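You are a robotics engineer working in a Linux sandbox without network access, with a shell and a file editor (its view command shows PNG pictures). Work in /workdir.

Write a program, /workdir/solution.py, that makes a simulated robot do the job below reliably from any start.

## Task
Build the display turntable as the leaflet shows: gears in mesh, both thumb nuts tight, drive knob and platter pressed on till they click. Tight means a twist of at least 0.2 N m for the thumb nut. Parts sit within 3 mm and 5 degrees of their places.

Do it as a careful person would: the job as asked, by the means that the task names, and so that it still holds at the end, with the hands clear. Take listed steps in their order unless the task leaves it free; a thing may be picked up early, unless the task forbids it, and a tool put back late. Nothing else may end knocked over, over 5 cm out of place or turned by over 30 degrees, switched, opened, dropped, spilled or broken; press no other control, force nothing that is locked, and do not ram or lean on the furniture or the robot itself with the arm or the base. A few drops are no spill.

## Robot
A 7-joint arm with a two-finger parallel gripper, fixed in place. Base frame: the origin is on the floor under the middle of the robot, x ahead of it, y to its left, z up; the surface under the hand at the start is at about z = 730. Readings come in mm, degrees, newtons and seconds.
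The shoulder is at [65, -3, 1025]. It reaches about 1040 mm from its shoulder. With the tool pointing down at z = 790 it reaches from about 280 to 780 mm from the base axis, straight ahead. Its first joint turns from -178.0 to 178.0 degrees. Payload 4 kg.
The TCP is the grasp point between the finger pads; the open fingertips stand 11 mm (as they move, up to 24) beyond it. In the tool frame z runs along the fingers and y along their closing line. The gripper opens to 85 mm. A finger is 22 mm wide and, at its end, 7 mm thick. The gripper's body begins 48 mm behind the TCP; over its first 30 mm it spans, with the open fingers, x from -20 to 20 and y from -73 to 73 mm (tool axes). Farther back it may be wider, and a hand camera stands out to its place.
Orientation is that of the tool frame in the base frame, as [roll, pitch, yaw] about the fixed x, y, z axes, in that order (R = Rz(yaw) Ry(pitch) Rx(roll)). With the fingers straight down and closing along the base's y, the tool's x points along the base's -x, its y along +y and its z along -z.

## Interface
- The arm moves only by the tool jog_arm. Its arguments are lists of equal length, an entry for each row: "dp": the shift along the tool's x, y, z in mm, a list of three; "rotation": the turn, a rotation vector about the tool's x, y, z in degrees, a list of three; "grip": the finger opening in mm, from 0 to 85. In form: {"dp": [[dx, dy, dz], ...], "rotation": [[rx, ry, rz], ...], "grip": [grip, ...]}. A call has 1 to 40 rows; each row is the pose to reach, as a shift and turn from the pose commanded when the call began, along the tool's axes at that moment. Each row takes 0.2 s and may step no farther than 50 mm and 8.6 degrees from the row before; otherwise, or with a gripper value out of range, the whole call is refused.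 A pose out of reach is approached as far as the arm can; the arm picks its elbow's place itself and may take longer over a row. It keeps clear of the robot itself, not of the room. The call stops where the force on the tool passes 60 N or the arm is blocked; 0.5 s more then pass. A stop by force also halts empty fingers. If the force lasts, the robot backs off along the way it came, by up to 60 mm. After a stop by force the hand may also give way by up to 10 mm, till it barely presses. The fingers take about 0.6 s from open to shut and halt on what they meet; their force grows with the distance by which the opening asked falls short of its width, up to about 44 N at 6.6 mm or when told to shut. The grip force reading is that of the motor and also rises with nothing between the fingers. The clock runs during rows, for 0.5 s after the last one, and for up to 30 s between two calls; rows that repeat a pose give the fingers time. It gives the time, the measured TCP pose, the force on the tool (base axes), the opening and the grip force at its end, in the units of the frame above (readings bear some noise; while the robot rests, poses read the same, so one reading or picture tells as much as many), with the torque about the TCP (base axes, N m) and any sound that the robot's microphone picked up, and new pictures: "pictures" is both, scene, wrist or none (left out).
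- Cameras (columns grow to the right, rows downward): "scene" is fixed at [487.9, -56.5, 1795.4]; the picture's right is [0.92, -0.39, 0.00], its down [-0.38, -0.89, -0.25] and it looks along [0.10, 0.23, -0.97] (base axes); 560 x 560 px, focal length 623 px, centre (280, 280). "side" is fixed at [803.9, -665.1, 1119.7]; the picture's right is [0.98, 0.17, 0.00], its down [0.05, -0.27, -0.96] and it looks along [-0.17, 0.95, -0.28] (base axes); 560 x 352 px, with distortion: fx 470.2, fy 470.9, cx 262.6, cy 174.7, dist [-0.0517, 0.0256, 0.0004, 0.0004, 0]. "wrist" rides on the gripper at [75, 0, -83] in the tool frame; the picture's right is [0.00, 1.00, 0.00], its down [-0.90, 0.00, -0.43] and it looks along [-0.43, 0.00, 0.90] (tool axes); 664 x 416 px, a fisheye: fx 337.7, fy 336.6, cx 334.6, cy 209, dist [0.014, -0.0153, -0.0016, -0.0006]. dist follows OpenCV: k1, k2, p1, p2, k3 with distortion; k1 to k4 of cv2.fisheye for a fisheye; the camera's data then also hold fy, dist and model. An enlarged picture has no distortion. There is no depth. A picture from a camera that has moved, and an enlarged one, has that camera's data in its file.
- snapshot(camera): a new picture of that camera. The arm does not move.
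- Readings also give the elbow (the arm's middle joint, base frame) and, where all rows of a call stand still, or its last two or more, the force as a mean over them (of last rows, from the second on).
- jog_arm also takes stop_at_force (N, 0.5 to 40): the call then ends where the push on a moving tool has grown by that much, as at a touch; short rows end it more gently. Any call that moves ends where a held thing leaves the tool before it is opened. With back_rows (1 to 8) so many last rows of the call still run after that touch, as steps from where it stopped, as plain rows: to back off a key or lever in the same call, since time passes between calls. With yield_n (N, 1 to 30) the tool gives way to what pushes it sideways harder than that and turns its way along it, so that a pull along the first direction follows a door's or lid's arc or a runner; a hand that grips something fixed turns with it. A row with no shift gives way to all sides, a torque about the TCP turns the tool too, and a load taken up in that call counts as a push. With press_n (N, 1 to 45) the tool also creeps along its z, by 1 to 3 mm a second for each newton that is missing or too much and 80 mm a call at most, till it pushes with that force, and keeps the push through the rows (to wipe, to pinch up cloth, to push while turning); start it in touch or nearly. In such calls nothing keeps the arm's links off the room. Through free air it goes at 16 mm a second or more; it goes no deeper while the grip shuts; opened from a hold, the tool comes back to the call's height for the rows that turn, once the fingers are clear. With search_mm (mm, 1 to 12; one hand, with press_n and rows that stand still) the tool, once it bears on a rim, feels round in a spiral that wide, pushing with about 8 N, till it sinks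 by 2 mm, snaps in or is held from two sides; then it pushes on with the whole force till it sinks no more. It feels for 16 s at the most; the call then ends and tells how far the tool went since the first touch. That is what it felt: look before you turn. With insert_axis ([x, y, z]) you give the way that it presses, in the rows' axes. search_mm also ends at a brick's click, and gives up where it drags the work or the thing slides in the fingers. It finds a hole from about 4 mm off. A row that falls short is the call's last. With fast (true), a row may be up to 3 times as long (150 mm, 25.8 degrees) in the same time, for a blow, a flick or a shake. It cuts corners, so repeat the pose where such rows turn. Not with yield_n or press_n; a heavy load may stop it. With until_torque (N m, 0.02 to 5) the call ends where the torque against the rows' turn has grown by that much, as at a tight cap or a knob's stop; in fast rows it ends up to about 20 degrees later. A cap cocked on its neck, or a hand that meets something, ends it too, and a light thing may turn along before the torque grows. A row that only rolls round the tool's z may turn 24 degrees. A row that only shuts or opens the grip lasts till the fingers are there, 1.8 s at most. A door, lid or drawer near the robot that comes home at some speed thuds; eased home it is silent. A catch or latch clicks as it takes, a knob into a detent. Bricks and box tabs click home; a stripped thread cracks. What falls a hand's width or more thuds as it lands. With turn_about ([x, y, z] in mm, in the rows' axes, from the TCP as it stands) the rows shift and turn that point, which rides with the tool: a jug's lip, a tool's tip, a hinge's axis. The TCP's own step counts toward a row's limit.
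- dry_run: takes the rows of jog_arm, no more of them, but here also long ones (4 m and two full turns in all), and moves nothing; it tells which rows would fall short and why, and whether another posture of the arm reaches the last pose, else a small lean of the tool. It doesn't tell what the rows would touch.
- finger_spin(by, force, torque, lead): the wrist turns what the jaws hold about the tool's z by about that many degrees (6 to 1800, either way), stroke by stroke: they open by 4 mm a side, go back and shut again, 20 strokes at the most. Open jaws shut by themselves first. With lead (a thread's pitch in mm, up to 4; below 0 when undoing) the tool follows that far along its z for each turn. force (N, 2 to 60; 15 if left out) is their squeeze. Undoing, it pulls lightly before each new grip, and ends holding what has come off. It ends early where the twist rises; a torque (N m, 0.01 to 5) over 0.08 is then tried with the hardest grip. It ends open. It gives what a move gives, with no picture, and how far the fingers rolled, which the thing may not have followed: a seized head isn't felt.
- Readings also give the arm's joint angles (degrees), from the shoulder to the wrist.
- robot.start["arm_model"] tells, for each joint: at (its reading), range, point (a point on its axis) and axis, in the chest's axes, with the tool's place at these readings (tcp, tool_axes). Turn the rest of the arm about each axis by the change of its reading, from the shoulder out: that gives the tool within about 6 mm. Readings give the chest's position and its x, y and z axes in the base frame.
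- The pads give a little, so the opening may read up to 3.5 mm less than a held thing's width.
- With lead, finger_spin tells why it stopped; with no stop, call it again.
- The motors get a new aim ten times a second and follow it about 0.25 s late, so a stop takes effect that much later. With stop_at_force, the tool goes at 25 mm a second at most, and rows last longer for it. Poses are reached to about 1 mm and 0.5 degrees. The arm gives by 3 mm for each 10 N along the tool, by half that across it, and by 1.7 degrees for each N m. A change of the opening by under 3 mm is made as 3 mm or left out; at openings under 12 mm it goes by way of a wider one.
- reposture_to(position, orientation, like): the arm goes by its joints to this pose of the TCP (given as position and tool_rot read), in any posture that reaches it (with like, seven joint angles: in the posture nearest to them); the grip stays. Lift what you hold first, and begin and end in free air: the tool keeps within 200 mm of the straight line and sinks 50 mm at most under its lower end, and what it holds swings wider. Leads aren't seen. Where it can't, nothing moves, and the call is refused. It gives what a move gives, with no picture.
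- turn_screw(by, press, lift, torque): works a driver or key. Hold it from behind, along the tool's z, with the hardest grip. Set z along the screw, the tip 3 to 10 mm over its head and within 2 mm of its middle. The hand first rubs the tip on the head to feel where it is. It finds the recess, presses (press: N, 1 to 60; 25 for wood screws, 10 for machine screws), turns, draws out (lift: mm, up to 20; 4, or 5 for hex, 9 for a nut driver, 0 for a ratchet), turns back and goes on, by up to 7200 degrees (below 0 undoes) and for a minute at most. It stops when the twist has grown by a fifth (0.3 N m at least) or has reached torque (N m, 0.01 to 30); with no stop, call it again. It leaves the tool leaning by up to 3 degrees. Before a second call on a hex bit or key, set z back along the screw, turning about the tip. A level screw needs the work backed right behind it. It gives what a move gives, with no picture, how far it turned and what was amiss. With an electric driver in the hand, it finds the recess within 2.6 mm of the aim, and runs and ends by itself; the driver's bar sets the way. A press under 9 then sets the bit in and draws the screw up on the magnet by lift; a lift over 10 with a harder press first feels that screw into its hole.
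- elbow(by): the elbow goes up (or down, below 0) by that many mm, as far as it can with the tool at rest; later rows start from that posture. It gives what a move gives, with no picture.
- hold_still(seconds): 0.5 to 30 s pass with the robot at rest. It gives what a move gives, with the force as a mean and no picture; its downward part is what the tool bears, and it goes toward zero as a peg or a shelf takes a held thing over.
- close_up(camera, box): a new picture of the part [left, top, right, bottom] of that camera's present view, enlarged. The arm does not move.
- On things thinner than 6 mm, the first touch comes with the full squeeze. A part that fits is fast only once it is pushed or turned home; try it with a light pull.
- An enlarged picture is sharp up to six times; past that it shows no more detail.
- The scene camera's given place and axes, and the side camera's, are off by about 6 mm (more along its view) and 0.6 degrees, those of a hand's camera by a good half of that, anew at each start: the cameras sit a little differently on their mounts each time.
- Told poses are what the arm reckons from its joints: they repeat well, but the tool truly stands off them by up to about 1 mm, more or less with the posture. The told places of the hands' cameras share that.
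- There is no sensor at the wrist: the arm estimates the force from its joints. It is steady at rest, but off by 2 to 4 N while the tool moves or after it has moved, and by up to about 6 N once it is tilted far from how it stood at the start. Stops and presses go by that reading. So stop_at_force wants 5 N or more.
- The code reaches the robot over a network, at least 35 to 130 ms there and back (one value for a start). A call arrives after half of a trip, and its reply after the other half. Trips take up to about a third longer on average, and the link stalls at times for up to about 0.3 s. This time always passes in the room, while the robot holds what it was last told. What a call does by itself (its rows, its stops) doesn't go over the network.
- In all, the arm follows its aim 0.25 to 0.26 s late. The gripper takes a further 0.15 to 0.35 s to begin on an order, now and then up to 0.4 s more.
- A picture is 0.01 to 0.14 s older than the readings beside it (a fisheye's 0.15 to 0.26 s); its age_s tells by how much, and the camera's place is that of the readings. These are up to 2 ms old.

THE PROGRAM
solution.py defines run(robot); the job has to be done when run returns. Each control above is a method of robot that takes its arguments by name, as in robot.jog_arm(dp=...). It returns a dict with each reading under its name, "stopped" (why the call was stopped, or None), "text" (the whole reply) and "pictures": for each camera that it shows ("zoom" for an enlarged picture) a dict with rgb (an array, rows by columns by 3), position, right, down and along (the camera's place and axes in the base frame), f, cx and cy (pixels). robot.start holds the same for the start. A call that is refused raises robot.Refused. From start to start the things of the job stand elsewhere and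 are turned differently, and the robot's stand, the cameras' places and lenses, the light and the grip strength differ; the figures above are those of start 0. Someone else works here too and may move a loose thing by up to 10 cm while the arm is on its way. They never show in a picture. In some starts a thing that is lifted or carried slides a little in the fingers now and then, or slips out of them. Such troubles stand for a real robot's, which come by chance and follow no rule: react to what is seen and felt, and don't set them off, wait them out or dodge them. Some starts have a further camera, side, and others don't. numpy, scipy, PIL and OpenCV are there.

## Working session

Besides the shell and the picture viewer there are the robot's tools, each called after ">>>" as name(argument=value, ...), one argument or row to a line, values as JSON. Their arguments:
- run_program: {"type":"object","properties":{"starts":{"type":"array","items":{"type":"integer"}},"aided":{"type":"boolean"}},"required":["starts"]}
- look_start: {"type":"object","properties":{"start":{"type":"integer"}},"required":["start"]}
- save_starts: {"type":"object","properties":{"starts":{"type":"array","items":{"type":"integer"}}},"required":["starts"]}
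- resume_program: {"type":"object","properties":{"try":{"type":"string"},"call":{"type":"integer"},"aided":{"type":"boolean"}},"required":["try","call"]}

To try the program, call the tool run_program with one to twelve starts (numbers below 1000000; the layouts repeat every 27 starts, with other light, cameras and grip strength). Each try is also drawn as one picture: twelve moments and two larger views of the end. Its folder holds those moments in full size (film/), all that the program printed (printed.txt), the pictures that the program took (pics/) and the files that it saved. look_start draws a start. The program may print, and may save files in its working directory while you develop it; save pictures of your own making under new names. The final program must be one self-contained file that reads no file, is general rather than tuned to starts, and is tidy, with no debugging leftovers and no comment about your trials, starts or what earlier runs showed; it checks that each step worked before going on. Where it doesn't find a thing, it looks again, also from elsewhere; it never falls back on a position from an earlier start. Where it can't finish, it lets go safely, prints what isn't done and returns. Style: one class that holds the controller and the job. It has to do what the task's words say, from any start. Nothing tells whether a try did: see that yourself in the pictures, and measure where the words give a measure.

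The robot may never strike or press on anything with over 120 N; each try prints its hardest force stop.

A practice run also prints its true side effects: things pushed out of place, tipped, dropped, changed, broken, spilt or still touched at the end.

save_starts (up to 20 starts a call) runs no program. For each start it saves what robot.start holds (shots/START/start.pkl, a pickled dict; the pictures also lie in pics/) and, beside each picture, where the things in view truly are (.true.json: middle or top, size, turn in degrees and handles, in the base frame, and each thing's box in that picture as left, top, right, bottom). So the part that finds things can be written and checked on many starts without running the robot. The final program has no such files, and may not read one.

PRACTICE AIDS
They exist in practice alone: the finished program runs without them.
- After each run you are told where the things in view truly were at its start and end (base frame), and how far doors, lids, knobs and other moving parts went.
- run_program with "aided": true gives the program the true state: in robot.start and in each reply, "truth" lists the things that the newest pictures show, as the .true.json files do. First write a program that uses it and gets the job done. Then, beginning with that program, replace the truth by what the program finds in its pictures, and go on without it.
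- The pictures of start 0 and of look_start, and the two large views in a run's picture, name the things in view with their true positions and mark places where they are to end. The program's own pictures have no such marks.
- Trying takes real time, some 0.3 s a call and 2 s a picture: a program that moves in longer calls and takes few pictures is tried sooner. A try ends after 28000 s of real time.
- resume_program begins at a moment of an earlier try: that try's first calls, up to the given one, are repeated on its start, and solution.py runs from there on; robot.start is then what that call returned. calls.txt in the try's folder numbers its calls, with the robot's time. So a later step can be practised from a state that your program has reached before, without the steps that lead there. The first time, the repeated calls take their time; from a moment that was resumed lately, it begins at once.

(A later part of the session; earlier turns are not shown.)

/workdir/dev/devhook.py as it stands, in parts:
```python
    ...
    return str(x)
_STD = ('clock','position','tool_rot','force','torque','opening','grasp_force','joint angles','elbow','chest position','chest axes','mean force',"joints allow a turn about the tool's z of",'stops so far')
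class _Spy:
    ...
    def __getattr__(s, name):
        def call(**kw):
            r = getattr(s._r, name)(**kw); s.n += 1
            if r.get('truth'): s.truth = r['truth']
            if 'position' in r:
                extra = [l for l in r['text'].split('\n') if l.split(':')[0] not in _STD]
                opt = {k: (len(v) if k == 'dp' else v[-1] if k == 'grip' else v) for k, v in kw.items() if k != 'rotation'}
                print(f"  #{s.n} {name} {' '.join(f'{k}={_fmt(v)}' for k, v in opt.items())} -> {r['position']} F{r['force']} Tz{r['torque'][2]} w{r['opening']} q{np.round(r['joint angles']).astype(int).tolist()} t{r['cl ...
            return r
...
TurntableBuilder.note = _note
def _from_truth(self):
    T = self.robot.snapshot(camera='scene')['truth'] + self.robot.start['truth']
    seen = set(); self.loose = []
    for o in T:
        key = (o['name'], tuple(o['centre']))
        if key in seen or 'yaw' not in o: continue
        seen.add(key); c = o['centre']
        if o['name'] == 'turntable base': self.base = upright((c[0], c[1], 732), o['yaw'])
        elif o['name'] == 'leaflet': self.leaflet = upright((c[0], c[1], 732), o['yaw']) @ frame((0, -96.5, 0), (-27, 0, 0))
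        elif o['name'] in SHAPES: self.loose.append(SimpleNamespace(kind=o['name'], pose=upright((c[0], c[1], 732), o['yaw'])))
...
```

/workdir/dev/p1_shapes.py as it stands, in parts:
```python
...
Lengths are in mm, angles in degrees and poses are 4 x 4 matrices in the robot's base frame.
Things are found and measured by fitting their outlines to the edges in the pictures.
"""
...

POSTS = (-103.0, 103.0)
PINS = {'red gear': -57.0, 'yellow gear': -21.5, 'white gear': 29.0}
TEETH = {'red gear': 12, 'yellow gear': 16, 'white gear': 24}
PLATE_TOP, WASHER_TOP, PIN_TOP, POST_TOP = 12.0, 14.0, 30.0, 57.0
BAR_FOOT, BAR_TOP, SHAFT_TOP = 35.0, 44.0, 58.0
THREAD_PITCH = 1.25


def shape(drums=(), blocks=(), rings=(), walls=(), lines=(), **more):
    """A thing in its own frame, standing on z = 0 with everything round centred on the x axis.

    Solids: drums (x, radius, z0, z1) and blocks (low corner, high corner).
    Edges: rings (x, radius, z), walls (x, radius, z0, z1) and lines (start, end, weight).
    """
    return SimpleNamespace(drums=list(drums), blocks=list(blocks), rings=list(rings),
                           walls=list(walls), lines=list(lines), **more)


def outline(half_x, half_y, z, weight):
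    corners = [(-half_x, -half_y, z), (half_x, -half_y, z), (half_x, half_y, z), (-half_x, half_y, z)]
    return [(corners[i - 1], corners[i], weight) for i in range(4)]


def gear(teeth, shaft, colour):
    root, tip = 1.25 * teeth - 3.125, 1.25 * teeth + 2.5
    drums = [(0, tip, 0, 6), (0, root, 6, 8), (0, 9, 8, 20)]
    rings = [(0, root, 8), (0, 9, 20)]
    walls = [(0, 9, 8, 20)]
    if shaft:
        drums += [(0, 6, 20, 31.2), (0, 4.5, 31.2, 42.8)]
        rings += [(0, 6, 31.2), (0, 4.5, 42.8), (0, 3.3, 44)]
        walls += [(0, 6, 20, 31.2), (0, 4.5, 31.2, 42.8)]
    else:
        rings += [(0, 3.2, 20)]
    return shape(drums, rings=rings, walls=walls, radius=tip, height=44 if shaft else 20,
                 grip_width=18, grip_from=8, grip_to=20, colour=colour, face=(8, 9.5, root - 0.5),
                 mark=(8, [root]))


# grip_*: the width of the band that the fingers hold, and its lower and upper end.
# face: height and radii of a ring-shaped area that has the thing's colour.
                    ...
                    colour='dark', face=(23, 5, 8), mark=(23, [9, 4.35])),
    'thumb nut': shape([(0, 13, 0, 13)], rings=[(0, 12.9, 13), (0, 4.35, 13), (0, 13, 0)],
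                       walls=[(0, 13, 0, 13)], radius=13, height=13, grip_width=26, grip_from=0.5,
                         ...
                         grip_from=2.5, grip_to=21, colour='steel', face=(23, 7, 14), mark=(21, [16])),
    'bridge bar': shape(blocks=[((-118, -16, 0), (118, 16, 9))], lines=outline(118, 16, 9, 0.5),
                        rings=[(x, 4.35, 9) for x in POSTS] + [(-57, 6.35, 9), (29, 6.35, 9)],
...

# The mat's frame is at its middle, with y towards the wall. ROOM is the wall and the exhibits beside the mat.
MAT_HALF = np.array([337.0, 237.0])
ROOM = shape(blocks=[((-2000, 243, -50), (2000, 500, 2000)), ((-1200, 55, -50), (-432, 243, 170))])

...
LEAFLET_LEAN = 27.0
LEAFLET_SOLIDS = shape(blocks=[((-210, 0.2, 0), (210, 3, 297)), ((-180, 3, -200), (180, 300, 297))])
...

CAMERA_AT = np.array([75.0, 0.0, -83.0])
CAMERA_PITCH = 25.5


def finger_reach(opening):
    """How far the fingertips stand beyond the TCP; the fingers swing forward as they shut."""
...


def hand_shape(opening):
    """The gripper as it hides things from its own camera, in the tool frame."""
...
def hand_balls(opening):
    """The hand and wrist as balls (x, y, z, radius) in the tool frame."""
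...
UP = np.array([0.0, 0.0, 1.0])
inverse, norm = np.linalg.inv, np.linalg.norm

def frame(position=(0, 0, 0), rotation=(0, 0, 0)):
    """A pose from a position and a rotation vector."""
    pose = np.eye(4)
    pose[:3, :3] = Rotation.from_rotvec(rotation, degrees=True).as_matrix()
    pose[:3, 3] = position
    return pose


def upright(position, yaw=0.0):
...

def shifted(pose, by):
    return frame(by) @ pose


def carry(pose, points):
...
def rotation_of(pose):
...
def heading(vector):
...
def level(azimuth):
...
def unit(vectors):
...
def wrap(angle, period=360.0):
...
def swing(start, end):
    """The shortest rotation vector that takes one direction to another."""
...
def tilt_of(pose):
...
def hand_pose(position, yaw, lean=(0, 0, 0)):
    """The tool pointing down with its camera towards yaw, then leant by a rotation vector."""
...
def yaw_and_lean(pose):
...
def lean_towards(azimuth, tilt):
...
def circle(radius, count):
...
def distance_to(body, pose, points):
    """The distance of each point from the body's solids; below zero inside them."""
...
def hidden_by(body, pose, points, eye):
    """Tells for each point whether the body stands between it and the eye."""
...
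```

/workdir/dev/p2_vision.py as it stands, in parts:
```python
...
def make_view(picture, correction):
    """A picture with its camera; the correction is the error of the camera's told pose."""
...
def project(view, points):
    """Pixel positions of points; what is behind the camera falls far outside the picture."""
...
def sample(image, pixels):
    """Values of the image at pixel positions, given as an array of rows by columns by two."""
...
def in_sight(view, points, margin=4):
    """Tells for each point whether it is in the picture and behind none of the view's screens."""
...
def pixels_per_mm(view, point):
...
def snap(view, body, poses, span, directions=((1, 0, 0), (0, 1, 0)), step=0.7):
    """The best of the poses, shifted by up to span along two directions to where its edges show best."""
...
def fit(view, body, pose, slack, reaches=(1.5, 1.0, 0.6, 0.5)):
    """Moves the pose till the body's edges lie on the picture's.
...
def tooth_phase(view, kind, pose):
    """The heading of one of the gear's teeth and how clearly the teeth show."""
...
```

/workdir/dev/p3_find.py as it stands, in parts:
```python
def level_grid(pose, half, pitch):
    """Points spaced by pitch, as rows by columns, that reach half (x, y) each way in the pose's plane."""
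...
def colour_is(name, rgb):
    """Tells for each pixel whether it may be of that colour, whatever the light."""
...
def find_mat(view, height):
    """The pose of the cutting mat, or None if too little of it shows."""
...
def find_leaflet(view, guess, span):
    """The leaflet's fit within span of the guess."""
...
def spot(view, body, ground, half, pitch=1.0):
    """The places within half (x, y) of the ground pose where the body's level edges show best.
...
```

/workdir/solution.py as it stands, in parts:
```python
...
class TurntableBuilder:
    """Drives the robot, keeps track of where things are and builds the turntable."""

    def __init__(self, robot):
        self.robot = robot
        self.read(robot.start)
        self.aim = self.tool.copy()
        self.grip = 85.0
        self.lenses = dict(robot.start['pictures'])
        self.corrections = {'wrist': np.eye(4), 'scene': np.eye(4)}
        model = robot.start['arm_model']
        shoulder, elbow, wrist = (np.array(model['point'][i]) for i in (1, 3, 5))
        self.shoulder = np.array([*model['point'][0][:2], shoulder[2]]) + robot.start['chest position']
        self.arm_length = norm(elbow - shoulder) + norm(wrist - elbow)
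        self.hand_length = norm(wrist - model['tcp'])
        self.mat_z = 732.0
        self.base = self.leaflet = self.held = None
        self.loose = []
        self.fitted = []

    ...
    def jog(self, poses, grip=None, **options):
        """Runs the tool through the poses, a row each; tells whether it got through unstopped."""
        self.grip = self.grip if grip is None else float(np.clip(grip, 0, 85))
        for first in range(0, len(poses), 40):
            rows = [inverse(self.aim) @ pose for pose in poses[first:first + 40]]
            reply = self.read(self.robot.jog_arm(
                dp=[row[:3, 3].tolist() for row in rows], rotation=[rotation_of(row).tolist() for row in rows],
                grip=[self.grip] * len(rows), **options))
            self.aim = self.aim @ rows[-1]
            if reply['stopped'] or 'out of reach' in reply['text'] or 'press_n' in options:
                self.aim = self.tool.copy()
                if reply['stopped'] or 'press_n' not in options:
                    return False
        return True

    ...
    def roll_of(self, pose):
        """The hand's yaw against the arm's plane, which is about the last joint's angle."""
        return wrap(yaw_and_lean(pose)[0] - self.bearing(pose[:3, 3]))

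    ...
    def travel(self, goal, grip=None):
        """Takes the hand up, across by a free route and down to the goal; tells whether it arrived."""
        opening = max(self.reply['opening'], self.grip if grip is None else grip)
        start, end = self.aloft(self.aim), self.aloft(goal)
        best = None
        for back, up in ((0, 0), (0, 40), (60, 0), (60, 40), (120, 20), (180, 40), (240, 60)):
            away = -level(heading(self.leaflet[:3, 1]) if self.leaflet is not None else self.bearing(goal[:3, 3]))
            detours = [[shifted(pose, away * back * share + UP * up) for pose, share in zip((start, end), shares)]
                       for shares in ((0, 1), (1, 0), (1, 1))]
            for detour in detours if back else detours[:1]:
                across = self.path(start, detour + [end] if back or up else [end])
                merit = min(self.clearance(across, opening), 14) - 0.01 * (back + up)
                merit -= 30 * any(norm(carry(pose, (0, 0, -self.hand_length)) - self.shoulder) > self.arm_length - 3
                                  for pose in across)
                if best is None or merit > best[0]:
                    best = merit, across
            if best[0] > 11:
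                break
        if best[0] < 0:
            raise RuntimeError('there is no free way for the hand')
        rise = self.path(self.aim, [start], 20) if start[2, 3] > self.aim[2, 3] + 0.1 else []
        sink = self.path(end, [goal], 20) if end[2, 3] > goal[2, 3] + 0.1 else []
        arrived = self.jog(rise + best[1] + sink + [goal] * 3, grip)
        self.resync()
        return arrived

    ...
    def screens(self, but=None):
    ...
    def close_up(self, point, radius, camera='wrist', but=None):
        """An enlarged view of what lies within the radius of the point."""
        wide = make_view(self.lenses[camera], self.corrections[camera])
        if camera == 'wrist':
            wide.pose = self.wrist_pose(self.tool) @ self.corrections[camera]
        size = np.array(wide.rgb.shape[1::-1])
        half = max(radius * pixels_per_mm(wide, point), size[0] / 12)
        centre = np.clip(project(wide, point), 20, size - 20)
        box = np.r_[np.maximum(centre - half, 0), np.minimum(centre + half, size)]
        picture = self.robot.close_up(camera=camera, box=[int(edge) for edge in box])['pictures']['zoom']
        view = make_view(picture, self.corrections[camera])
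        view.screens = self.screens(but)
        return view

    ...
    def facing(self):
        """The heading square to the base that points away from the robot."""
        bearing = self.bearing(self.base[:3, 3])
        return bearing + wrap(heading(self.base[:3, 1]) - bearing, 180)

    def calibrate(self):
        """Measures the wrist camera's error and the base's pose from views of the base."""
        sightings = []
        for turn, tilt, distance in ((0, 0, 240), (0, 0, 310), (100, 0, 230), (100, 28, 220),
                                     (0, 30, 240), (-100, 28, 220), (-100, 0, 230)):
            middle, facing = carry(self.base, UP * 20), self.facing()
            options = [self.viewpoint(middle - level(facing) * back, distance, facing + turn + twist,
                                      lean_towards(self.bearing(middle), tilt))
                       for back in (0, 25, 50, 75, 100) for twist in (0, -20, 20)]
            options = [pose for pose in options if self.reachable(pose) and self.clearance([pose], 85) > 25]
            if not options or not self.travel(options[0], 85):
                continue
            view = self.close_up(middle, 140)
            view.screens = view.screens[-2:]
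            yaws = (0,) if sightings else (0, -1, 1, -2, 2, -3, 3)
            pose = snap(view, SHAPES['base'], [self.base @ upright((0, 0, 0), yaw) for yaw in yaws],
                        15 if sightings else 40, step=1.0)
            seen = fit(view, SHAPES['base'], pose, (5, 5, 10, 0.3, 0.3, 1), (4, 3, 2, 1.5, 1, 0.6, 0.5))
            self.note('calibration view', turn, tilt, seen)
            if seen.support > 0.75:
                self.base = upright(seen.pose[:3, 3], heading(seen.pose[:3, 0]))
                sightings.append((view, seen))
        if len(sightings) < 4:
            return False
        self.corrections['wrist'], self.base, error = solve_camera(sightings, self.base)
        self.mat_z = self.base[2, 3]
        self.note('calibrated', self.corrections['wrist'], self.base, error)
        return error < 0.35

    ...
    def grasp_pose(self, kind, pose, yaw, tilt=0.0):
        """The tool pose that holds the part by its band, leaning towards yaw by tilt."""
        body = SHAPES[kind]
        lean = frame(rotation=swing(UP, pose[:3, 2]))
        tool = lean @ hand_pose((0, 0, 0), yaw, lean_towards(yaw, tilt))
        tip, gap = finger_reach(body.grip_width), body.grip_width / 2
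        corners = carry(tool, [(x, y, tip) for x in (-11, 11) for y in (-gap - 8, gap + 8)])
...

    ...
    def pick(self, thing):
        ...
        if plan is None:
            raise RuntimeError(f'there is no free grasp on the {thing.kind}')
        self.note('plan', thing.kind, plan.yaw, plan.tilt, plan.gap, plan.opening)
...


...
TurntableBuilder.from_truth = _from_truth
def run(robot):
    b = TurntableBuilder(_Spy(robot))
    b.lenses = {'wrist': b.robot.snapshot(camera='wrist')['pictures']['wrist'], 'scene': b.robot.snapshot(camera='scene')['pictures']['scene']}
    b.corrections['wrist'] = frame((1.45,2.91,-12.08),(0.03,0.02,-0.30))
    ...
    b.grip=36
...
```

View /tmp/o.png

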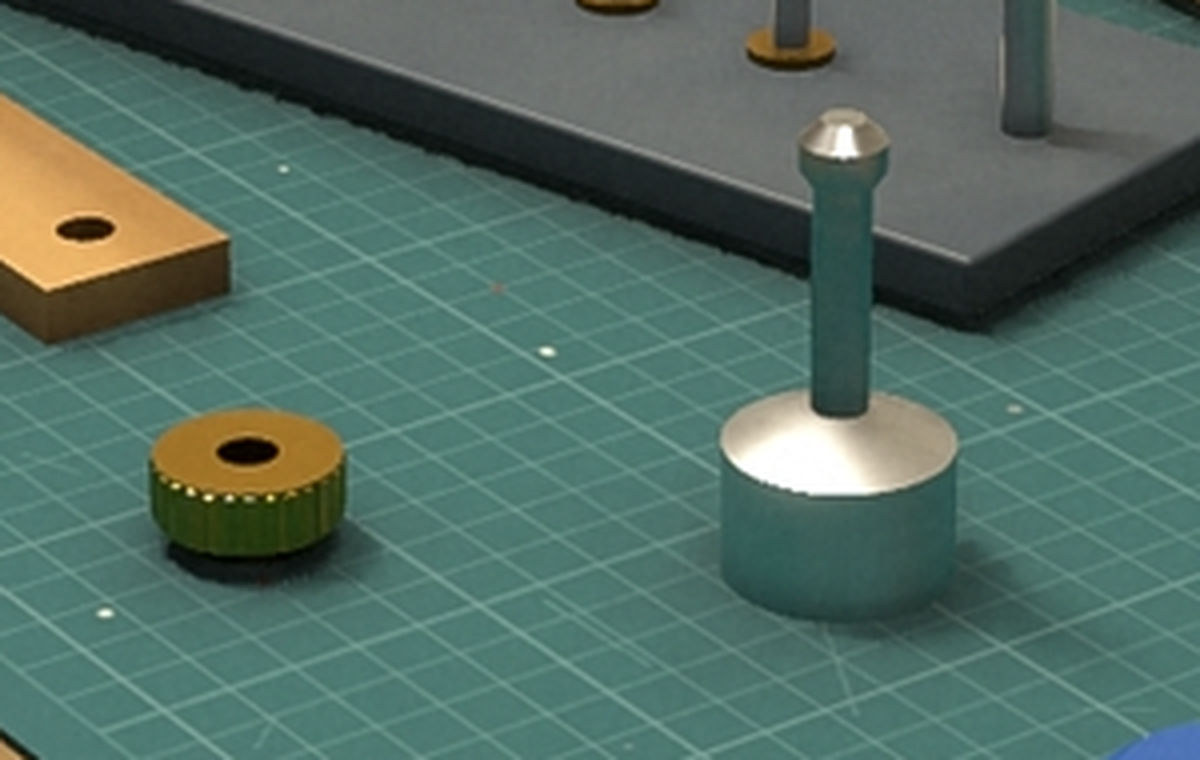

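```bash
cd /workdir && python3 - <<'E'
p='dev/p1_shapes.py'; s=open(p).read()
a=s.index("POSTS = (-103.0"); b=s.index("# The mat's frame is at its middle")
s=s[:a]+'''POSTS = (-103.0, 103.0)
PINS = {'white gear': 29.0, 'yellow gear': -21.5, 'red gear': -57.0}
TEETH = {'white gear': 24, 'yellow gear': 16, 'red gear': 12}
PLATE_TOP, WASHER_TOP, PIN_TOP, BAR_FOOT, BAR_TOP, POST_TOP, SHAFT_TOP = 12.0, 14.0, 30.0, 35.0, 44.0, 57.0, 58.0
THREAD_PITCH = 1.25

# Each step: the part, its x on the base, and the heights of its foot where it meets what it goes onto,
# where it comes to rest by itself, and in the finished turntable.
STEPS = [SimpleNamespace(kind=kind, x=x, mouth=mouth, rest=rest, seat=seat) for kind, x, mouth, rest, seat in (
    *((kind, x, PIN_TOP, WASHER_TOP, WASHER_TOP) for kind, x in PINS.items()),
    *(('spacer', x, POST_TOP, PLATE_TOP, PLATE_TOP) for x in POSTS),
    ('bridge bar', 0.0, SHAFT_TOP, BAR_FOOT, BAR_FOOT),
    *(('thumb nut', x, POST_TOP, 51.5, BAR_TOP) for x in POSTS),
    ('drive knob', PINS['red gear'], SHAFT_TOP, 47.4, 46.2),
    ('platter', PINS['white gear'], SHAFT_TOP, 47.4, 46.2),
    ('model mount', PINS['white gear'], 68.2, 52.2, 52.2))]
PUSH_FITS = ('drive knob', 'platter')


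def shape(drums=(), blocks=(), rings=(), walls=(), lines=(), **more):
    """A thing in its own frame, standing on z = 0 with everything round centred on the x axis.

    Solids: drums (x, radius, z0, z1) and blocks (low corner, high corner).
    Edges: rings (x, radius, z), walls (x, radius, z0, z1) and lines (start, end, weight).
    """
    return SimpleNamespace(drums=list(drums), blocks=list(blocks), rings=list(rings),
                           walls=list(walls), lines=list(lines), **more)


def outline(half_x, half_y, z, weight):
    corners = [(-half_x, -half_y, z), (half_x, -half_y, z), (half_x, half_y, z), (-half_x, half_y, z)]
    return [(corners[i - 1], corners[i], weight) for i in range(4)]


def gear(teeth, shaft, colour):
    root, tip = 1.25 * teeth - 3.125, 1.25 * teeth + 2.5
    drums = [(0, tip, 0, 6), (0, root, 6, 8), (0, 9, 8, 20)]
    rings = [(0, root, 8), (0, 9, 20)]
    walls = [(0, 9, 8, 20)]
    if shaft:
        drums += [(0, 6, 20, 31.2), (0, 4.5, 31.2, 42.8)]
        rings += [(0, 6, 31.2), (0, 4.5, 42.8), (0, 3.3, 44)]
        walls += [(0, 6, 20, 31.2), (0, 4.5, 31.2, 42.8)]
    else:
        rings += [(0, 3.2, 20)]
    return shape(drums, rings=rings, walls=walls, radius=tip, height=44 if shaft else 20,
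                 width=18, band=8, colour=colour, face=(7, 20))


# The fingers hold a part across its width, from the height band upward.
# face: the radius and height of a ring on the part that has its colour.
SHAPES = {
    'bridge bar': shape(blocks=[((-118, -16, 0), (118, 16, 9))], lines=outline(118, 16, 9, 0.5),
                        rings=[(x, 4.35, 9) for x in POSTS] + [(-57, 6.35, 9), (29, 6.35, 9)],
                        radius=119, height=9, width=32, band=0, colour='wood', face=(10, 9)),
    'platter': shape([(0, 55, 0, 6), (0, 12, 6, 20.5)],
                     rings=[(0, 55, 6), (0, 48.75, 6), (0, 47.25, 6), (0, 30.75, 6), (0, 29.25, 6), (0, 10.6, 22)],
                     radius=55, height=22, width=24, band=6.5, colour='dark', face=(39, 6)),
    'white gear': gear(24, True, 'white'),
    'yellow gear': gear(16, False, 'yellow'),
    'red gear': gear(12, True, 'red'),
    'drive knob': shape([(0, 18, 0, 17), (0, 15, 17, 20)], rings=[(0, 15, 20), (0, 18, 17), (0, 18, 0)],
                        walls=[(0, 18, 0, 17)], radius=18, height=20, width=36, band=1.5,
                        colour='blue', face=(10, 20)),
    'model mount': shape([(0, 16, 0, 19), (0, 4, 19, 58), (0, 6, 58, 63)],
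                         rings=[(0, 16, 19), (0, 16, 0), (0, 6, 63), (0, 3, 66)],
                         walls=[(0, 16, 0, 19), (0, 4, 26, 56)], radius=16, height=66, width=32, band=2.5,
                         colour='steel', face=(11, 22)),
    'thumb nut': shape([(0, 11, 0, 4), (0, 13, 4, 13)], rings=[(0, 13, 13), (0, 4.35, 13), (0, 13.1, 4)],
                       radius=13, height=13, width=26, band=1, colour='brass', face=(9, 13)),
    'spacer': shape([(0, 9, 0, 23)], rings=[(0, 9, 23), (0, 4.35, 23), (0, 9, 0)], walls=[(0, 9, 0, 23)],
                    radius=9, height=23, width=18, band=2, colour='dark', face=(6.7, 23)),
}


def assembly(steps):
    """The base with the parts of these steps on it, as one shape."""
    whole = shape([(x, 3, WASHER_TOP, PIN_TOP - 1) for x in PINS.values()]
                  + [(x, 4, PLATE_TOP, POST_TOP - 1) for x in POSTS],
                  blocks=[((-125, -45, 0), (125, 45, 10.9))], lines=outline(124.6, 44.4, 11.1, 0.1),
                  rings=[(x, r, z) for x in PINS.values() for r, z in ((7, WASHER_TOP), (2, PIN_TOP))]
                  + [(x, 3, POST_TOP) for x in POSTS],
                  walls=[(x, 4, PLATE_TOP, POST_TOP - 4) for x in POSTS], radius=133, height=POST_TOP)
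    for step in steps:
        part, at = SHAPES[step.kind], np.array([step.x, 0, step.seat])
        whole.drums += [(x + step.x, r, z0 + step.seat, z1 + step.seat) for x, r, z0, z1 in part.drums]
        whole.walls += [(x + step.x, r, z0 + step.seat, z1 + step.seat) for x, r, z0, z1 in part.walls]
        whole.rings += [(x + step.x, r, z + step.seat) for x, r, z in part.rings]
        whole.blocks += [(at + low, at + high) for low, high in part.blocks]
        whole.lines += [(at + start, at + end, weight) for start, end, weight in part.lines]
        whole.height = max(whole.height, step.seat + part.height)
    return whole


'''+s[b:]
open(p,'w').write(s)

p='dev/p3_find.py'; s=open(p).read()
s+='''
def face_colour(view, body, pose):
    radius, z = body.face
    points = carry(pose, circle(radius, 24) + UP * z)
    seen = in_sight(view, points) & ~hidden_by(body, pose, points, view.pose[:3, 3])
    return np.median(sample(view.smooth, project(view, points[seen])[None])[0], axis=0) if seen.any() else np.zeros(3)


def best_fit(view, body, poses, span, directions=((1, 0, 0), (0, 1, 0))):
    """The best fit near any of the poses; it tilts or lifts the part only if that fits clearly better."""
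    turn = 1 if body.lines else 0
    yaws = np.linspace(-1, 1, 5) * span / 8 if body.lines else (0,)
    step = max(0.5, span / 24)
    fits = [fit(view, body, snap(view, body, [pose @ upright((0, 0, 0), yaw) for yaw in yaws], span, directions, step),
                (3, 3, 0.4, 0, 0, turn)) for pose in poses]
    best = max(fits, key=lambda seen: seen.support)
    free = fit(view, body, best.pose, (3, 3, 3, 4, 4, turn), (3, 2, 1.5, 1, 0.6, 0.5))
    return free if free.support > best.support + 0.04 else best


def resting_poses(body, pose, mat):
    """The ways a part can stand about there: on the mat, beside it, or tipped over its edge."""
    flat = upright((*pose[:2, 3], mat[2, 3]), heading(pose[:3, 0]))
    on_mat = carry(inverse(mat), flat[:3, 3])[:2]
    beyond = np.abs(on_mat) - MAT_HALF
    if beyond.max() < -12:
        return [flat]
    outward = mat[:3, beyond.argmax()] * np.sign(on_mat[beyond.argmax()])
    tilts = np.degrees(np.arctan(MAT_THICKNESS / body.radius / np.array([1.0, 1.35, 1.8])))
    return [flat, shifted(flat, -UP * MAT_THICKNESS)] + [
        frame(flat[:3, 3] - UP * 0.5, np.cross(UP, outward) * tilt) @ upright((0, 0, 0), heading(pose[:3, 0]))
        for tilt in tilts]


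def solve_camera(sightings, base):
    """The camera correction and the level base pose that explain all sightings, and the error left."""
    def misses(unknown):
        correction = frame(unknown[:3], unknown[3:6])
        pose = shifted(base @ upright((0, 0, 0), unknown[9]), unknown[6:9])
        errors = []
        for view, seen in sightings:
            moved = view.told @ correction @ inverse(view.pose)
            miss = ((carry(pose, seen.local) - carry(moved, seen.found)) * seen.across).sum(1)
            errors.append(miss * np.sqrt(seen.weight))
        return errors

    prior = 0.3 / np.array([4, 4, 8, 0.4, 0.4, 0.4])
    unknown = np.zeros(10)
    for softness in (5.0, 0.3):
        unknown = least_squares(lambda u: np.concatenate(misses(u) + [u[:6] * prior]), unknown,
                                loss='soft_l1', f_scale=softness).x
    error = max(np.median(np.abs(miss[seen.weight > 0.5])) for miss, (_, seen) in zip(misses(unknown), sightings))
    return frame(unknown[:3], unknown[3:6]), shifted(base @ upright((0, 0, 0), unknown[9]), unknown[6:9]), error


'''
open(p,'w').write(s)
p='dev/p1_shapes.py'; s=open(p).read()
s=s.replace("MAT_HALF = np.array([337.0, 237.0])\n","MAT_HALF, MAT_THICKNESS, BENCH_TOP = np.array([337.0, 237.0]), 2.0, 730.0\n")
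open(p,'w').write(s)
E
cp dev/p4_robot.py dev/old_p4.py
cat > dev/p4_robot.py <<'E'
# ---------------------------------------------------------------- the robot and the job

FLY_HEIGHT = 78.0
ATTEMPTS = 7
NUT_TWIST, LEAST_NUT_TWIST = 0.4, 0.24
MOST_PUSH = 42.0
SURVEY_PLACES = ((-230, -120), (230, -120), (-290, 90), (290, 90), (0, -180))


class TurntableBuilder:
    """Drives the robot, keeps track of where things are and builds the turntable.

    Whatever goes wrong in a step raises RuntimeError; the step then starts over from what is seen.
    """

    def __init__(self, robot):
        self.robot = robot
        self.clicked = False
        self.read(robot.start)
        self.aim = self.tool.copy()
        self.grip = 85.0
        self.lenses = dict(robot.start['pictures'])
        self.corrections = {'wrist': np.eye(4), 'scene': np.eye(4)}
        model = robot.start['arm_model']
        shoulder, elbow, wrist = (np.array(model['point'][i]) for i in (1, 3, 5))
        self.shoulder = np.array([*model['point'][0][:2], shoulder[2]]) + robot.start['chest position']
        self.arm_length = norm(elbow - shoulder) + norm(wrist - elbow)
        self.hand_length = norm(wrist - model['tcp'])
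        self.mat = self.leaflet = self.base = self.held = None
        self.loose = []
        self.fitted = []
        self.done = []

    # ------------------------------------------------------------ moving

    def read(self, reply):
        self.reply = reply
        self.tool = frame(reply['position'])
        self.tool[:3, :3] = Rotation.from_euler('xyz', reply['tool_rot'], degrees=True).as_matrix()
        self.clicked |= any(sound in str(reply.get('heard')) for sound in ('snap', 'click'))
        return reply

    def jog(self, poses, grip=None, **options):
        """Runs the tool through the poses, a row each; tells whether it got through unstopped."""
        self.grip = self.grip if grip is None else float(np.clip(grip, 0, 85))
        through = True
        for first in range(0, len(poses), 40):
            rows = [inverse(self.aim) @ pose for pose in poses[first:first + 40]]
            reply = self.read(self.robot.jog_arm(
                dp=[row[:3, 3].tolist() for row in rows], rotation=[rotation_of(row).tolist() for row in rows],
                grip=[self.grip] * len(rows), **options))
            through = not reply['stopped'] and 'out of reach' not in reply['text']
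            self.aim = self.aim @ rows[-1] if through else self.tool.copy()
            if not through:
                break
        if self.held is not None and self.reply['opening'] < SHAPES[self.held.kind].width - 6:
            kind, self.held = self.held.kind, None
            raise RuntimeError(f'the {kind} has slipped out of the fingers')
        return through

    def bearing(self, point):
        return heading(point - self.shoulder)

    def roll_of(self, pose):
        """The hand's yaw against the arm's plane, which is about the last joint's angle."""
        return wrap(yaw_and_lean(pose)[0] - self.bearing(pose[:3, 3]))

    def path(self, start, goals, step=35.0, unwind=False):
        """Poses along straight legs; with unwind the hand turns the way round that its last joint allows."""
        joints = self.reply['joint angles']
        roll = joints[6] + joints[4] * np.cos(np.radians(joints[5]))
        roll += wrap(self.roll_of(start) - roll)
        state = np.r_[start[:3, 3], self.bearing(start[:3, 3]) + roll, yaw_and_lean(start)[1]]
        poses = []
        for goal in goals:
            end = np.r_[goal[:3, 3], self.bearing(goal[:3, 3]) + self.roll_of(goal), yaw_and_lean(goal)[1]]
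            change = end - state
            if not unwind:
                change[3] = wrap(change[3])
            count = int(np.ceil(max(norm(change[:3]) / step, (abs(change[3]) + norm(change[4:])) / 7, 0.5)))
            for share in np.arange(1, count + 1) / count:
                between = state + change * share
                poses.append(hand_pose(between[:3], between[3], between[4:]))
            state = state + change
        return poses

    def line_to(self, goal, step=20.0, rest=2, **options):
        return self.jog(self.path(self.aim, [goal], step) + [goal] * rest, **options)

    def feel_to(self, goal, step):
        """Goes towards the goal till it meets something; tells whether it got there."""
        return self.line_to(goal, step, stop_at_force=9)

    def set_grip(self, opening):
        self.jog([self.aim] * 3, grip=opening)

    def reachable(self, pose, spare=8.0):
        wrist = carry(pose, (0, 0, -self.hand_length))
        return 235 < norm(wrist - self.shoulder) < self.arm_length - spare and abs(self.roll_of(pose)) < 155

    def obstacles(self, but=None):
        """The shapes and poses of all that stands about, but for a loose part or the base."""
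        found = [(SHAPES[thing.kind], thing.pose) for thing in self.loose if thing is not but]
        if self.base is not None and but is not self.base:
            found.append((assembly(self.fitted), self.base))
        if self.leaflet is not None:
            found += [(LEAFLET_SOLIDS, self.leaflet @ frame(rotation=(-LEAFLET_LEAN, 0, 0))), (ROOM, self.mat)]
        return found

    def balls(self, opening, cargo=True):
        """The hand and the underside of what it holds as balls (x, y, z, radius) in the tool frame."""
        if self.held is None or not cargo:
            return hand_balls(opening)
        if self.held.kind == 'bridge bar':
            points = [(x, y, 4) for x in np.linspace(-114, 114, 15) for y in (-12, 12)]
        else:
            points = circle(SHAPES[self.held.kind].radius - 4, 12) + UP * 4
        return np.vstack([hand_balls(opening), np.c_[carry(self.held.pose, points), np.full(len(points), 4.0)]])

    def clearance(self, poses, opening, but=None, cargo=True):
        """The least gap between the obstacles and the hand and forearm at these poses."""
        balls = self.balls(opening, cargo)
        wrists = np.array([carry(pose, (0, 0, -self.hand_length)) for pose in poses])
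        points = np.vstack([carry(pose, balls[:, :3]) for pose in poses]
                           + [wrists + unit(self.shoulder - wrists) * (1, 1, 0) * along for along in (70, 140, 210)])
        radii = np.r_[np.tile(balls[:, 3], len(poses)), np.full(3 * len(poses), 50.0)]
        gaps = [distance_to(body, pose, points) - radii for body, pose in self.obstacles(but)]
        gaps.append(np.where(radii > 8, points[:, 2] - radii - self.mat[2, 3], np.inf))
        return min(gap.min() for gap in gaps)

    def aloft(self, pose):
        """The pose, raised if need be so that hand and cargo pass over all that stands on the mat."""
        balls = self.balls(self.grip)
        lowest = (carry(pose, balls[:, :3])[:, 2] - balls[:, 3]).min()
        height = max(FLY_HEIGHT, assembly(self.fitted).height + 12)
        return shifted(pose, UP * max(0.0, self.mat[2, 3] + height - lowest))

    def route(self, start, end, opening):
        """The poses of the freest way between two poses aloft."""
        best = None
        for back, up in ((0, 0), (0, 40), (60, 0), (60, 40), (120, 20), (180, 40), (240, 60)):
            for shares in ((0, 1), (1, 0), (1, 1)) if back else ((1, 1),):
                detour = [shifted(pose, UP * up - self.mat[:3, 1] * back * share)
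                          for pose, share in zip((start, end), shares)]
                poses = self.path(start, detour + [end] if back or up else [end], unwind=True)
                spans = norm([carry(pose, (0, 0, -self.hand_length)) - self.shoulder for pose in poses], axis=1)
                merit = min(self.clearance(poses, opening), 14) - 0.01 * (back + up)
                merit -= 30 * (spans.max() > self.arm_length - 2 or spans.min() < 228)
                if best is None or merit > best[0]:
                    best = merit, poses
            if best[0] > 11:
                break
        if best[0] < 0:
            raise RuntimeError('there is no free way for the hand')
        return best[1]

    def travel(self, goal, grip=None):
        """Takes the hand up, across by a free route and down to the goal."""
        opening = max(self.reply['opening'], self.grip if grip is None else grip)
        start, end = self.aloft(self.aim), self.aloft(goal)
        rise = self.path(self.aim, [start], 15) if start[2, 3] > self.aim[2, 3] + 0.1 else []
        sink = self.path(end, [goal], 20) if end[2, 3] > goal[2, 3] + 0.1 else []
        if not self.jog(rise + self.route(start, end, opening) + sink + [goal] * 3, grip):
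            raise RuntimeError('the arm has not got where it was sent')
        error = inverse(self.aim) @ self.tool
        if norm(error[:3, 3]) > 0.7 or norm(rotation_of(error)) > 0.4:
            self.aim = self.tool.copy()

    def stand_aside(self, bearing):
        """Swings the hand, high and close to the robot, round to the bearing."""
        now, roll = self.bearing(self.aim[:3, 3]), np.clip(self.roll_of(self.aim), -120, 120)
        bearings = np.linspace(now, bearing, 2 + int(abs(bearing - now) / 20))
        goals = [hand_pose(self.shoulder + level(each) * 380 + UP * 20, each + roll) for each in bearings]
        self.jog(self.path(self.aim, goals, unwind=True) + goals[-1:] * 2)

    # ------------------------------------------------------------ looking

    def view_of(self, picture, camera, but):
        """The picture with all that may hide things in it."""
        view = make_view(picture, self.corrections[camera])
        view.screens = self.obstacles(but) + [(hand_shape(self.reply['opening']), self.tool)]
        if self.held is not None and but is not self.held:
            view.screens.append((SHAPES[self.held.kind], self.tool @ self.held.pose))
        return view

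    def snapshot(self, camera='wrist', but=None):
        return self.view_of(self.robot.snapshot(camera=camera)['pictures'][camera], camera, but)

    def close_up(self, point, radius, camera='wrist', but=None):
        """An enlarged view of what lies within the radius of the point."""
        wide = make_view(self.lenses[camera], self.corrections[camera])
        if camera == 'wrist':
            wide.pose = self.tool @ CAMERA_POSE @ self.corrections[camera]
        size = np.array(wide.rgb.shape[1::-1])
        half = max(radius * pixels_per_mm(wide, point), size[0] / 12)
        centre = np.clip(project(wide, point), 20, size - 20)
        box = np.r_[np.maximum(centre - half, 0), np.minimum(centre + half, size)]
        reply = self.robot.close_up(camera=camera, box=[int(edge) for edge in box])
        return self.view_of(reply['pictures']['zoom'], camera, but)

    def go_and_face(self, point, distance, yaw, lean=(0, 0, 0)):
        """Puts the wrist camera at that distance from the point, as near as it can to that attitude.

        Tells whether there was a place for it.
        """
        bearing = self.bearing(point)
        options = sorted((abs(tilt) + abs(twist) / 2, tilt, twist)
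                         for tilt in range(-20, 61, 10) for twist in (0, -25, 25, -50, 50))
        for _, tilt, twist in options:
            pose = hand_pose((0, 0, 0), yaw + twist, lean + lean_towards(bearing, tilt))
            pose = shifted(pose, point - carry(pose @ CAMERA_POSE, (0, -0.22 * distance, 0.975 * distance)))
            if self.reachable(pose) and self.clearance([pose], 85) > 25:
                self.travel(pose)
                return True
        return False

    def find_bench(self):
        """Finds the mat, the leaflet and the base with the scene camera, moving the arm out of its way."""
        camera = self.lenses['scene']
        sight = np.array(camera['along'])
        ahead = self.bearing(camera['position'] + sight * (BENCH_TOP - camera['position'][2]) / sight[2])
        side = 1 if self.bearing(self.tool[:3, 3]) > ahead else -1
        for aside in (None, 60 * side, -60 * side):
            if aside is not None:
                self.stand_aside(ahead + aside)
            view = self.snapshot('scene')
            self.mat = find_mat(view, BENCH_TOP + MAT_THICKNESS)
            if self.mat is None:
                continue
            leaflet = find_leaflet(view, self.mat @ frame((0, 40, 0)), 90)
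            self.note('bench', self.mat, leaflet)
            if leaflet.support > 0.4:
                self.leaflet = leaflet.pose
                if self.find_base('scene', self.mat, MAT_HALF):
                    return
                self.leaflet = None
        raise RuntimeError('the mat, the leaflet and the base are not to be seen')

    def find_base(self, camera, ground, half):
        """Looks for the base within half (x, y) of the ground pose; tells whether it is there."""
        body = assembly(self.fitted)
        for _, pose in spot(self.snapshot(camera, self.base), body, ground, half, 2.5)[:2]:
            view = self.close_up(carry(pose, UP * 20), 150, camera, self.base)
            rise = 10 if camera == 'scene' else 0
            seen = fit(view, body, pose, (5, 5, rise, 0, 0, 1), (4, 3, 2, 1.5, 1, 0.6))
            self.note('find base', camera, seen)
            if seen.support > 0.6:
                self.base = upright((*seen.pose[:2, 3], ground[2, 3]), heading(seen.pose[:3, 0]))
                return True
        return False

    def facing(self):
        """The heading square to the base that points away from the robot."""
        bearing = self.bearing(self.base[:3, 3])
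        return bearing + wrap(heading(self.base[:3, 1]) - bearing, 180)

    def calibrate(self):
        """Measures the wrist camera's error and the base's pose from views of the base."""
        body, guess, sightings = assembly([]), self.base, []
        for turn, tilt in ((0, 0), (0, 25), (60, 25), (100, 0), (0, -25), (-60, -25), (-100, 0)):
            middle = carry(self.base, UP * 20)
            if not self.go_and_face(middle, 240, self.facing() + turn, lean_towards(self.bearing(middle) + 90, tilt)):
                continue
            view = self.close_up(middle, 150, but=self.base)
            poses = [self.base @ upright((0, 0, z), yaw) for z in range(-18, 19, 6)
                     for yaw in ((0,) if sightings else (0, -1.2, 1.2))]
            pose = snap(view, body, poses, 16 if sightings else 36, step=1.0)
            seen = fit(view, body, pose, (5, 5, 10, 0.3, 0.3, 1), (4, 3, 2, 1.5, 1, 0.6, 0.5))
            self.note('calibration view', turn, tilt, seen)
            if seen.support > 0.75:
                self.base = upright((*seen.pose[:2, 3], guess[2, 3]), heading(seen.pose[:3, 0]))
                sightings.append((view, seen))
        if len(sightings) < 5:
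            raise RuntimeError('the wrist camera has had too few views of the base')
        correction, base, error = solve_camera(sightings, self.base)
        self.note('calibrated', correction, rotation_of(correction), base, error)
        if error > 0.35:
            raise RuntimeError('the views of the base disagree')
        self.corrections['wrist'], self.base = correction, base
        self.mat, self.leaflet = (shifted(pose, base[:3, 3] - guess[:3, 3]) for pose in (self.mat, self.leaflet))

    def measure_leaflet(self):
        """Measures the leaflet with the wrist camera, so that the hand can work close beside it."""
        foot = self.leaflet[:3, 3]
        if self.go_and_face(foot, 300, heading(self.leaflet[:3, 1]), lean_towards(self.bearing(foot), 20)):
            view = self.snapshot()
            view.screens = view.screens[-1:]
            seen = find_leaflet(view, self.leaflet, 24)
            self.note('leaflet', seen)
            if seen.support > 0.5:
                self.leaflet = seen.pose

    def measure_base(self, step):
        """Measures the base about the step's place; gives that view."""
        body = assembly(self.fitted)
        whole = step.kind == 'bridge bar'
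        view = self.close_up(carry(self.base, (step.x, 0, 25)), 140 if whole else 75, but=self.base)
        seen = fit(view, body, snap(view, body, [self.base], 3), (3, 3, 0, 0, 0, 1 if whole else 0.05))
        self.note('base', seen)
        if seen.support > 0.6:
            self.base = seen.pose
            view.screens.append((body, self.base))
            return view
        for turn in (0, 70, -70):
            if (self.go_and_face(self.base[:3, 3], 300, self.facing() + turn)
                    and self.find_base('wrist', self.base, (130, 130))):
                raise RuntimeError('the base has been moved')
        raise RuntimeError('the base is not to be seen')

    def measure_part(self, kind, poses, span, but=None):
        """Measures a part in a close-up; gives its pose, or None if it is not within span of the poses.

        A gear's pose has a tooth on its x axis.
        """
        body = SHAPES[kind]
        view = self.close_up(carry(poses[0], UP * body.height / 2), body.radius + body.height / 3 + span + 6, but=but)
        seen = best_fit(view, body, poses, span)
        colour = face_colour(view, body, seen.pose)
        self.note('part', kind, seen, colour)
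        if seen.support < 0.62 or not colour_is(body.colour, colour):
            return None
        if kind in TEETH:
            phase, clarity = tooth_phase(view, kind, seen.pose)
            if clarity > 0.3:
                return seen.pose @ upright((0, 0, 0), wrap(phase - heading(seen.pose[:3, 0]), 360 / TEETH[kind]))
        return seen.pose

    def measure_held(self):
        """Measures how the part sits in the fingers."""
        body = SHAPES[self.held.kind]
        pose = self.tool @ self.held.pose
        if body.lines:
            view = self.close_up(carry(self.tool, (35, 0, 22)), 85)
        else:
            view = self.close_up(carry(pose, UP * body.height / 2), body.radius + body.height / 3 + 14)
        view.screens = [(hand_shape(body.width), self.tool)]
        seen = best_fit(view, body, [pose], 2, self.tool[:3, :2].T)
        self.note('held', self.held.kind, seen, inverse(self.tool) @ seen.pose, self.held.pose)
        if seen.support < 0.55:
            raise RuntimeError(f'the {self.held.kind} is not to be made out in the fingers')
        self.held.pose = inverse(self.tool) @ seen.pose

    def missing(self, kind):
        """How many parts of the kind are neither built in, nor in the hand, nor known to lie somewhere."""
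        return sum(step.kind == kind for step in STEPS) - sum(
            thing is not None and thing.kind == kind for thing in self.fitted + self.loose + [self.held])

    def look_around(self, centre, half, kinds):
        """Looks for parts of these kinds that have not yet been seen within half of the centre."""
        view = self.snapshot()
        ground = upright((*centre[:2], self.mat[2, 3]), heading(self.mat[:3, 0]))
        for kind in kinds:
            body = SHAPES[kind]
            for merit, pose in spot(view, body, ground, (half, half), 2.5 if body.lines else 1.0)[:8]:
                middle = carry(pose, [UP * 5])
                if min(distance_to(*obstacle, middle)[0] for obstacle in self.obstacles()) < body.width / 4:
                    continue
                seen = fit(view, body, pose, (3, 3, 0, 0, 0, 1 if body.lines else 0), (2, 1.5, 1))
                self.note('candidate', kind, merit, seen, face_colour(view, body, seen.pose))
                if seen.support < 0.6 or not colour_is(body.colour, face_colour(view, body, seen.pose)):
                    continue
                pose = self.measure_part(kind, resting_poses(body, seen.pose, self.mat), 4)
                if pose is None:
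                    continue
                if not self.missing(kind):
                    self.forget(min((thing for thing in self.loose if thing.kind == kind),
                                    key=lambda thing: norm(thing.pose[:3, 3] - pose[:3, 3])))
                self.loose.append(SimpleNamespace(kind=kind, pose=pose))
                if not self.missing(kind):
                    break

    def forget(self, thing):
        self.loose = [other for other in self.loose if other is not thing]

    def survey(self, kinds, rounds):
        """Looks over the mat from one place after another till no part of these kinds is missing."""
        for distance, turn in ((270, 0), (220, 70), (320, -70))[:rounds]:
            for place in sorted((carry(self.mat, (x, y, 0)) for x, y in SURVEY_PLACES),
                                key=lambda place: norm(place - self.tool[:3, 3])):
                if not any(self.missing(kind) for kind in kinds):
                    return
                if self.go_and_face(place, distance, self.bearing(place) + turn):
                    self.look_around(place, 220, [kind for kind in SHAPES if self.missing(kind)])

    # ------------------------------------------------------------ picking up and putting down

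    def grasp_pose(self, thing, yaw, tilt):
        """The tool pose that holds the part by its band, leaning towards yaw by tilt."""
        body, axis = SHAPES[thing.kind], thing.pose[:3, 2]
        tool = frame(rotation=swing(UP, axis)) @ hand_pose((0, 0, 0), yaw, lean_towards(yaw, tilt))
        tip, gap = finger_reach(body.width), body.width / 2
        corners = carry(tool, [(x, y, tip) for x in (-11, 11) for y in (-gap - 8, gap + 8)])
        anchor = carry(tool, (-min(7.0, tilt / 4), 0, tip))
        tool[:3, 3] = carry(thing.pose, UP * (body.band + 1.8 + ((anchor - corners) @ axis).max())) - anchor
        return shifted(tool, UP * max(0.0, self.mat[2, 3] + 1.5 - (corners[:, 2] + tool[2, 3]).min()))

    def plan_grasp(self, thing, keep=None):
        """The best free grasp: along the part's axis if there is one, else leaning as little as it can."""
        body, bearing = SHAPES[thing.kind], self.bearing(thing.pose[:3, 3])
        if body.lines:
            options = [(heading(thing.pose[:3, 0]) + half, 0) for half in (0, 180)]
        else:
            options = [(bearing + turn, 0) for turn in range(-135, 136, 15)]
            options += [(bearing + turn, tilt) for tilt in range(8, 73, 4) for turn in range(-60, 61, 15)]
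        best = None
        for yaw, tilt in options:
            cost = (tilt + 25 * (tilt > 0)) / 6 + abs(wrap(yaw - bearing)) / 60
            if keep is not None:
                cost += (abs(wrap(yaw - keep.yaw)) + abs(tilt - keep.tilt)) / 15
            if best is not None and cost > best.cost:
                continue
            grasp = self.grasp_pose(thing, yaw, tilt)
            above = shifted(grasp, UP * (80 - tilt / 3) - grasp[:3, 2] * tilt * 0.7)
            if not (self.reachable(grasp) and self.reachable(above)):
                continue
            for spare in (16, 9):
                gap = self.clearance([grasp, shifted(grasp, UP * 25), above], body.width + spare, but=thing)
                total = cost + 0.3 * max(0, 16 - gap) + 2 * max(0, 6 - gap) + (16 - spare) / 5
                if gap > 1.5 and (best is None or total < best.cost):
                    best = SimpleNamespace(cost=total, yaw=yaw, tilt=tilt, grasp=grasp, above=above,
                                           opening=body.width + spare, gap=gap)
        if best is None:
            raise RuntimeError(f'there is no free grasp on the {thing.kind}')
        return best

    def approach(self, kind):
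        """Takes the hand over a part of the kind and measures it there; gives the part and the grasp."""
        for _ in range(4):
            if not any(thing.kind == kind for thing in self.loose):
                self.survey([kind], 3)
            things = [thing for thing in self.loose if thing.kind == kind]
            if not things:
                break
            thing = min(things, key=lambda thing: norm(thing.pose[:3, 3] - self.shoulder))
            plan = self.plan_grasp(thing)
            self.note('plan', kind, thing.pose, plan.yaw, plan.tilt, plan.gap, plan.opening)
            self.travel(plan.above, plan.opening)
            pose = self.measure_part(kind, [thing.pose] + resting_poses(SHAPES[kind], thing.pose, self.mat), 12, thing)
            if pose is None:
                self.forget(thing)
            else:
                thing.pose = pose
            self.look_around(thing.pose[:3, 3], 130,
                             [each for each in SHAPES if any(step.kind == each for step in STEPS[len(self.done):])])
            if any(other is thing for other in self.loose):
                return thing, self.plan_grasp(thing, plan)
        raise RuntimeError(f'the {kind} is not to be found')

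    def pick(self, kind):
        """Picks up a part of the kind."""
        body = SHAPES[kind]
        thing, plan = self.approach(kind)
        if norm(rotation_of(inverse(self.aim) @ plan.above)) > 8:
            self.travel(plan.above)
        self.line_to(shifted(plan.grasp, UP * 32), rest=0, grip=plan.opening)
        if not self.feel_to(plan.grasp, 4):
            raise RuntimeError(f'the fingers have met something at the {kind}')
        self.set_grip(0)
        if not -4.5 < self.reply['opening'] - body.width < 2.5:
            self.set_grip(plan.opening)
            raise RuntimeError(f'the fingers have not closed on the {kind}')
        self.held = SimpleNamespace(kind=kind, pose=inverse(self.tool) @ thing.pose)
        self.held.pose[1, 3] = 0
        self.forget(thing)
        lifted = shifted(plan.grasp, UP * 25)
        self.jog(self.path(self.aim, [lifted], 8) + self.path(lifted, [plan.above], 20) + [plan.above] * 2)
        self.measure_held()

    def holding(self, point, yaw):
        """The tool pose that has the held part upright with its foot at the point, turned to yaw."""
        return upright(point, yaw) @ inverse(self.held.pose)

    def part_yaw(self, hand_yaw):
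        """The yaw of the held part, upright, when the hand's camera is towards hand_yaw."""
        return hand_yaw - yaw_and_lean(inverse(self.held.pose))[0]

    def let_go(self, spare=9.0):
        """Takes the load off the held part, opens the fingers and rises clear of it."""
        width = SHAPES[self.held.kind].width
        self.line_to(self.tool, rest=1)
        self.held = None
        self.set_grip(width + spare)
        self.line_to(self.aloft(shifted(self.aim, UP * 30)), 15, rest=0)

    def put_down(self):
        """Stands the held part on a free place of the mat where the hand can take it from straight above."""
        body, best = SHAPES[self.held.kind], None
        margin = (body.radius, body.width) if body.lines else body.radius + 20
        for place in level_grid(self.mat, MAT_HALF - margin, 25.0).reshape(-1, 3):
            bearing = self.bearing(place)
            cost = abs(norm((place - self.shoulder)[:2]) - 640) / 30 + norm(place - self.tool[:3, 3]) / 60
            if best is not None and 30 - cost < best[0]:
                continue
            yaws = [heading(self.mat[:3, 0]) + half for half in (0, 180)] if body.lines else [self.part_yaw(bearing)]
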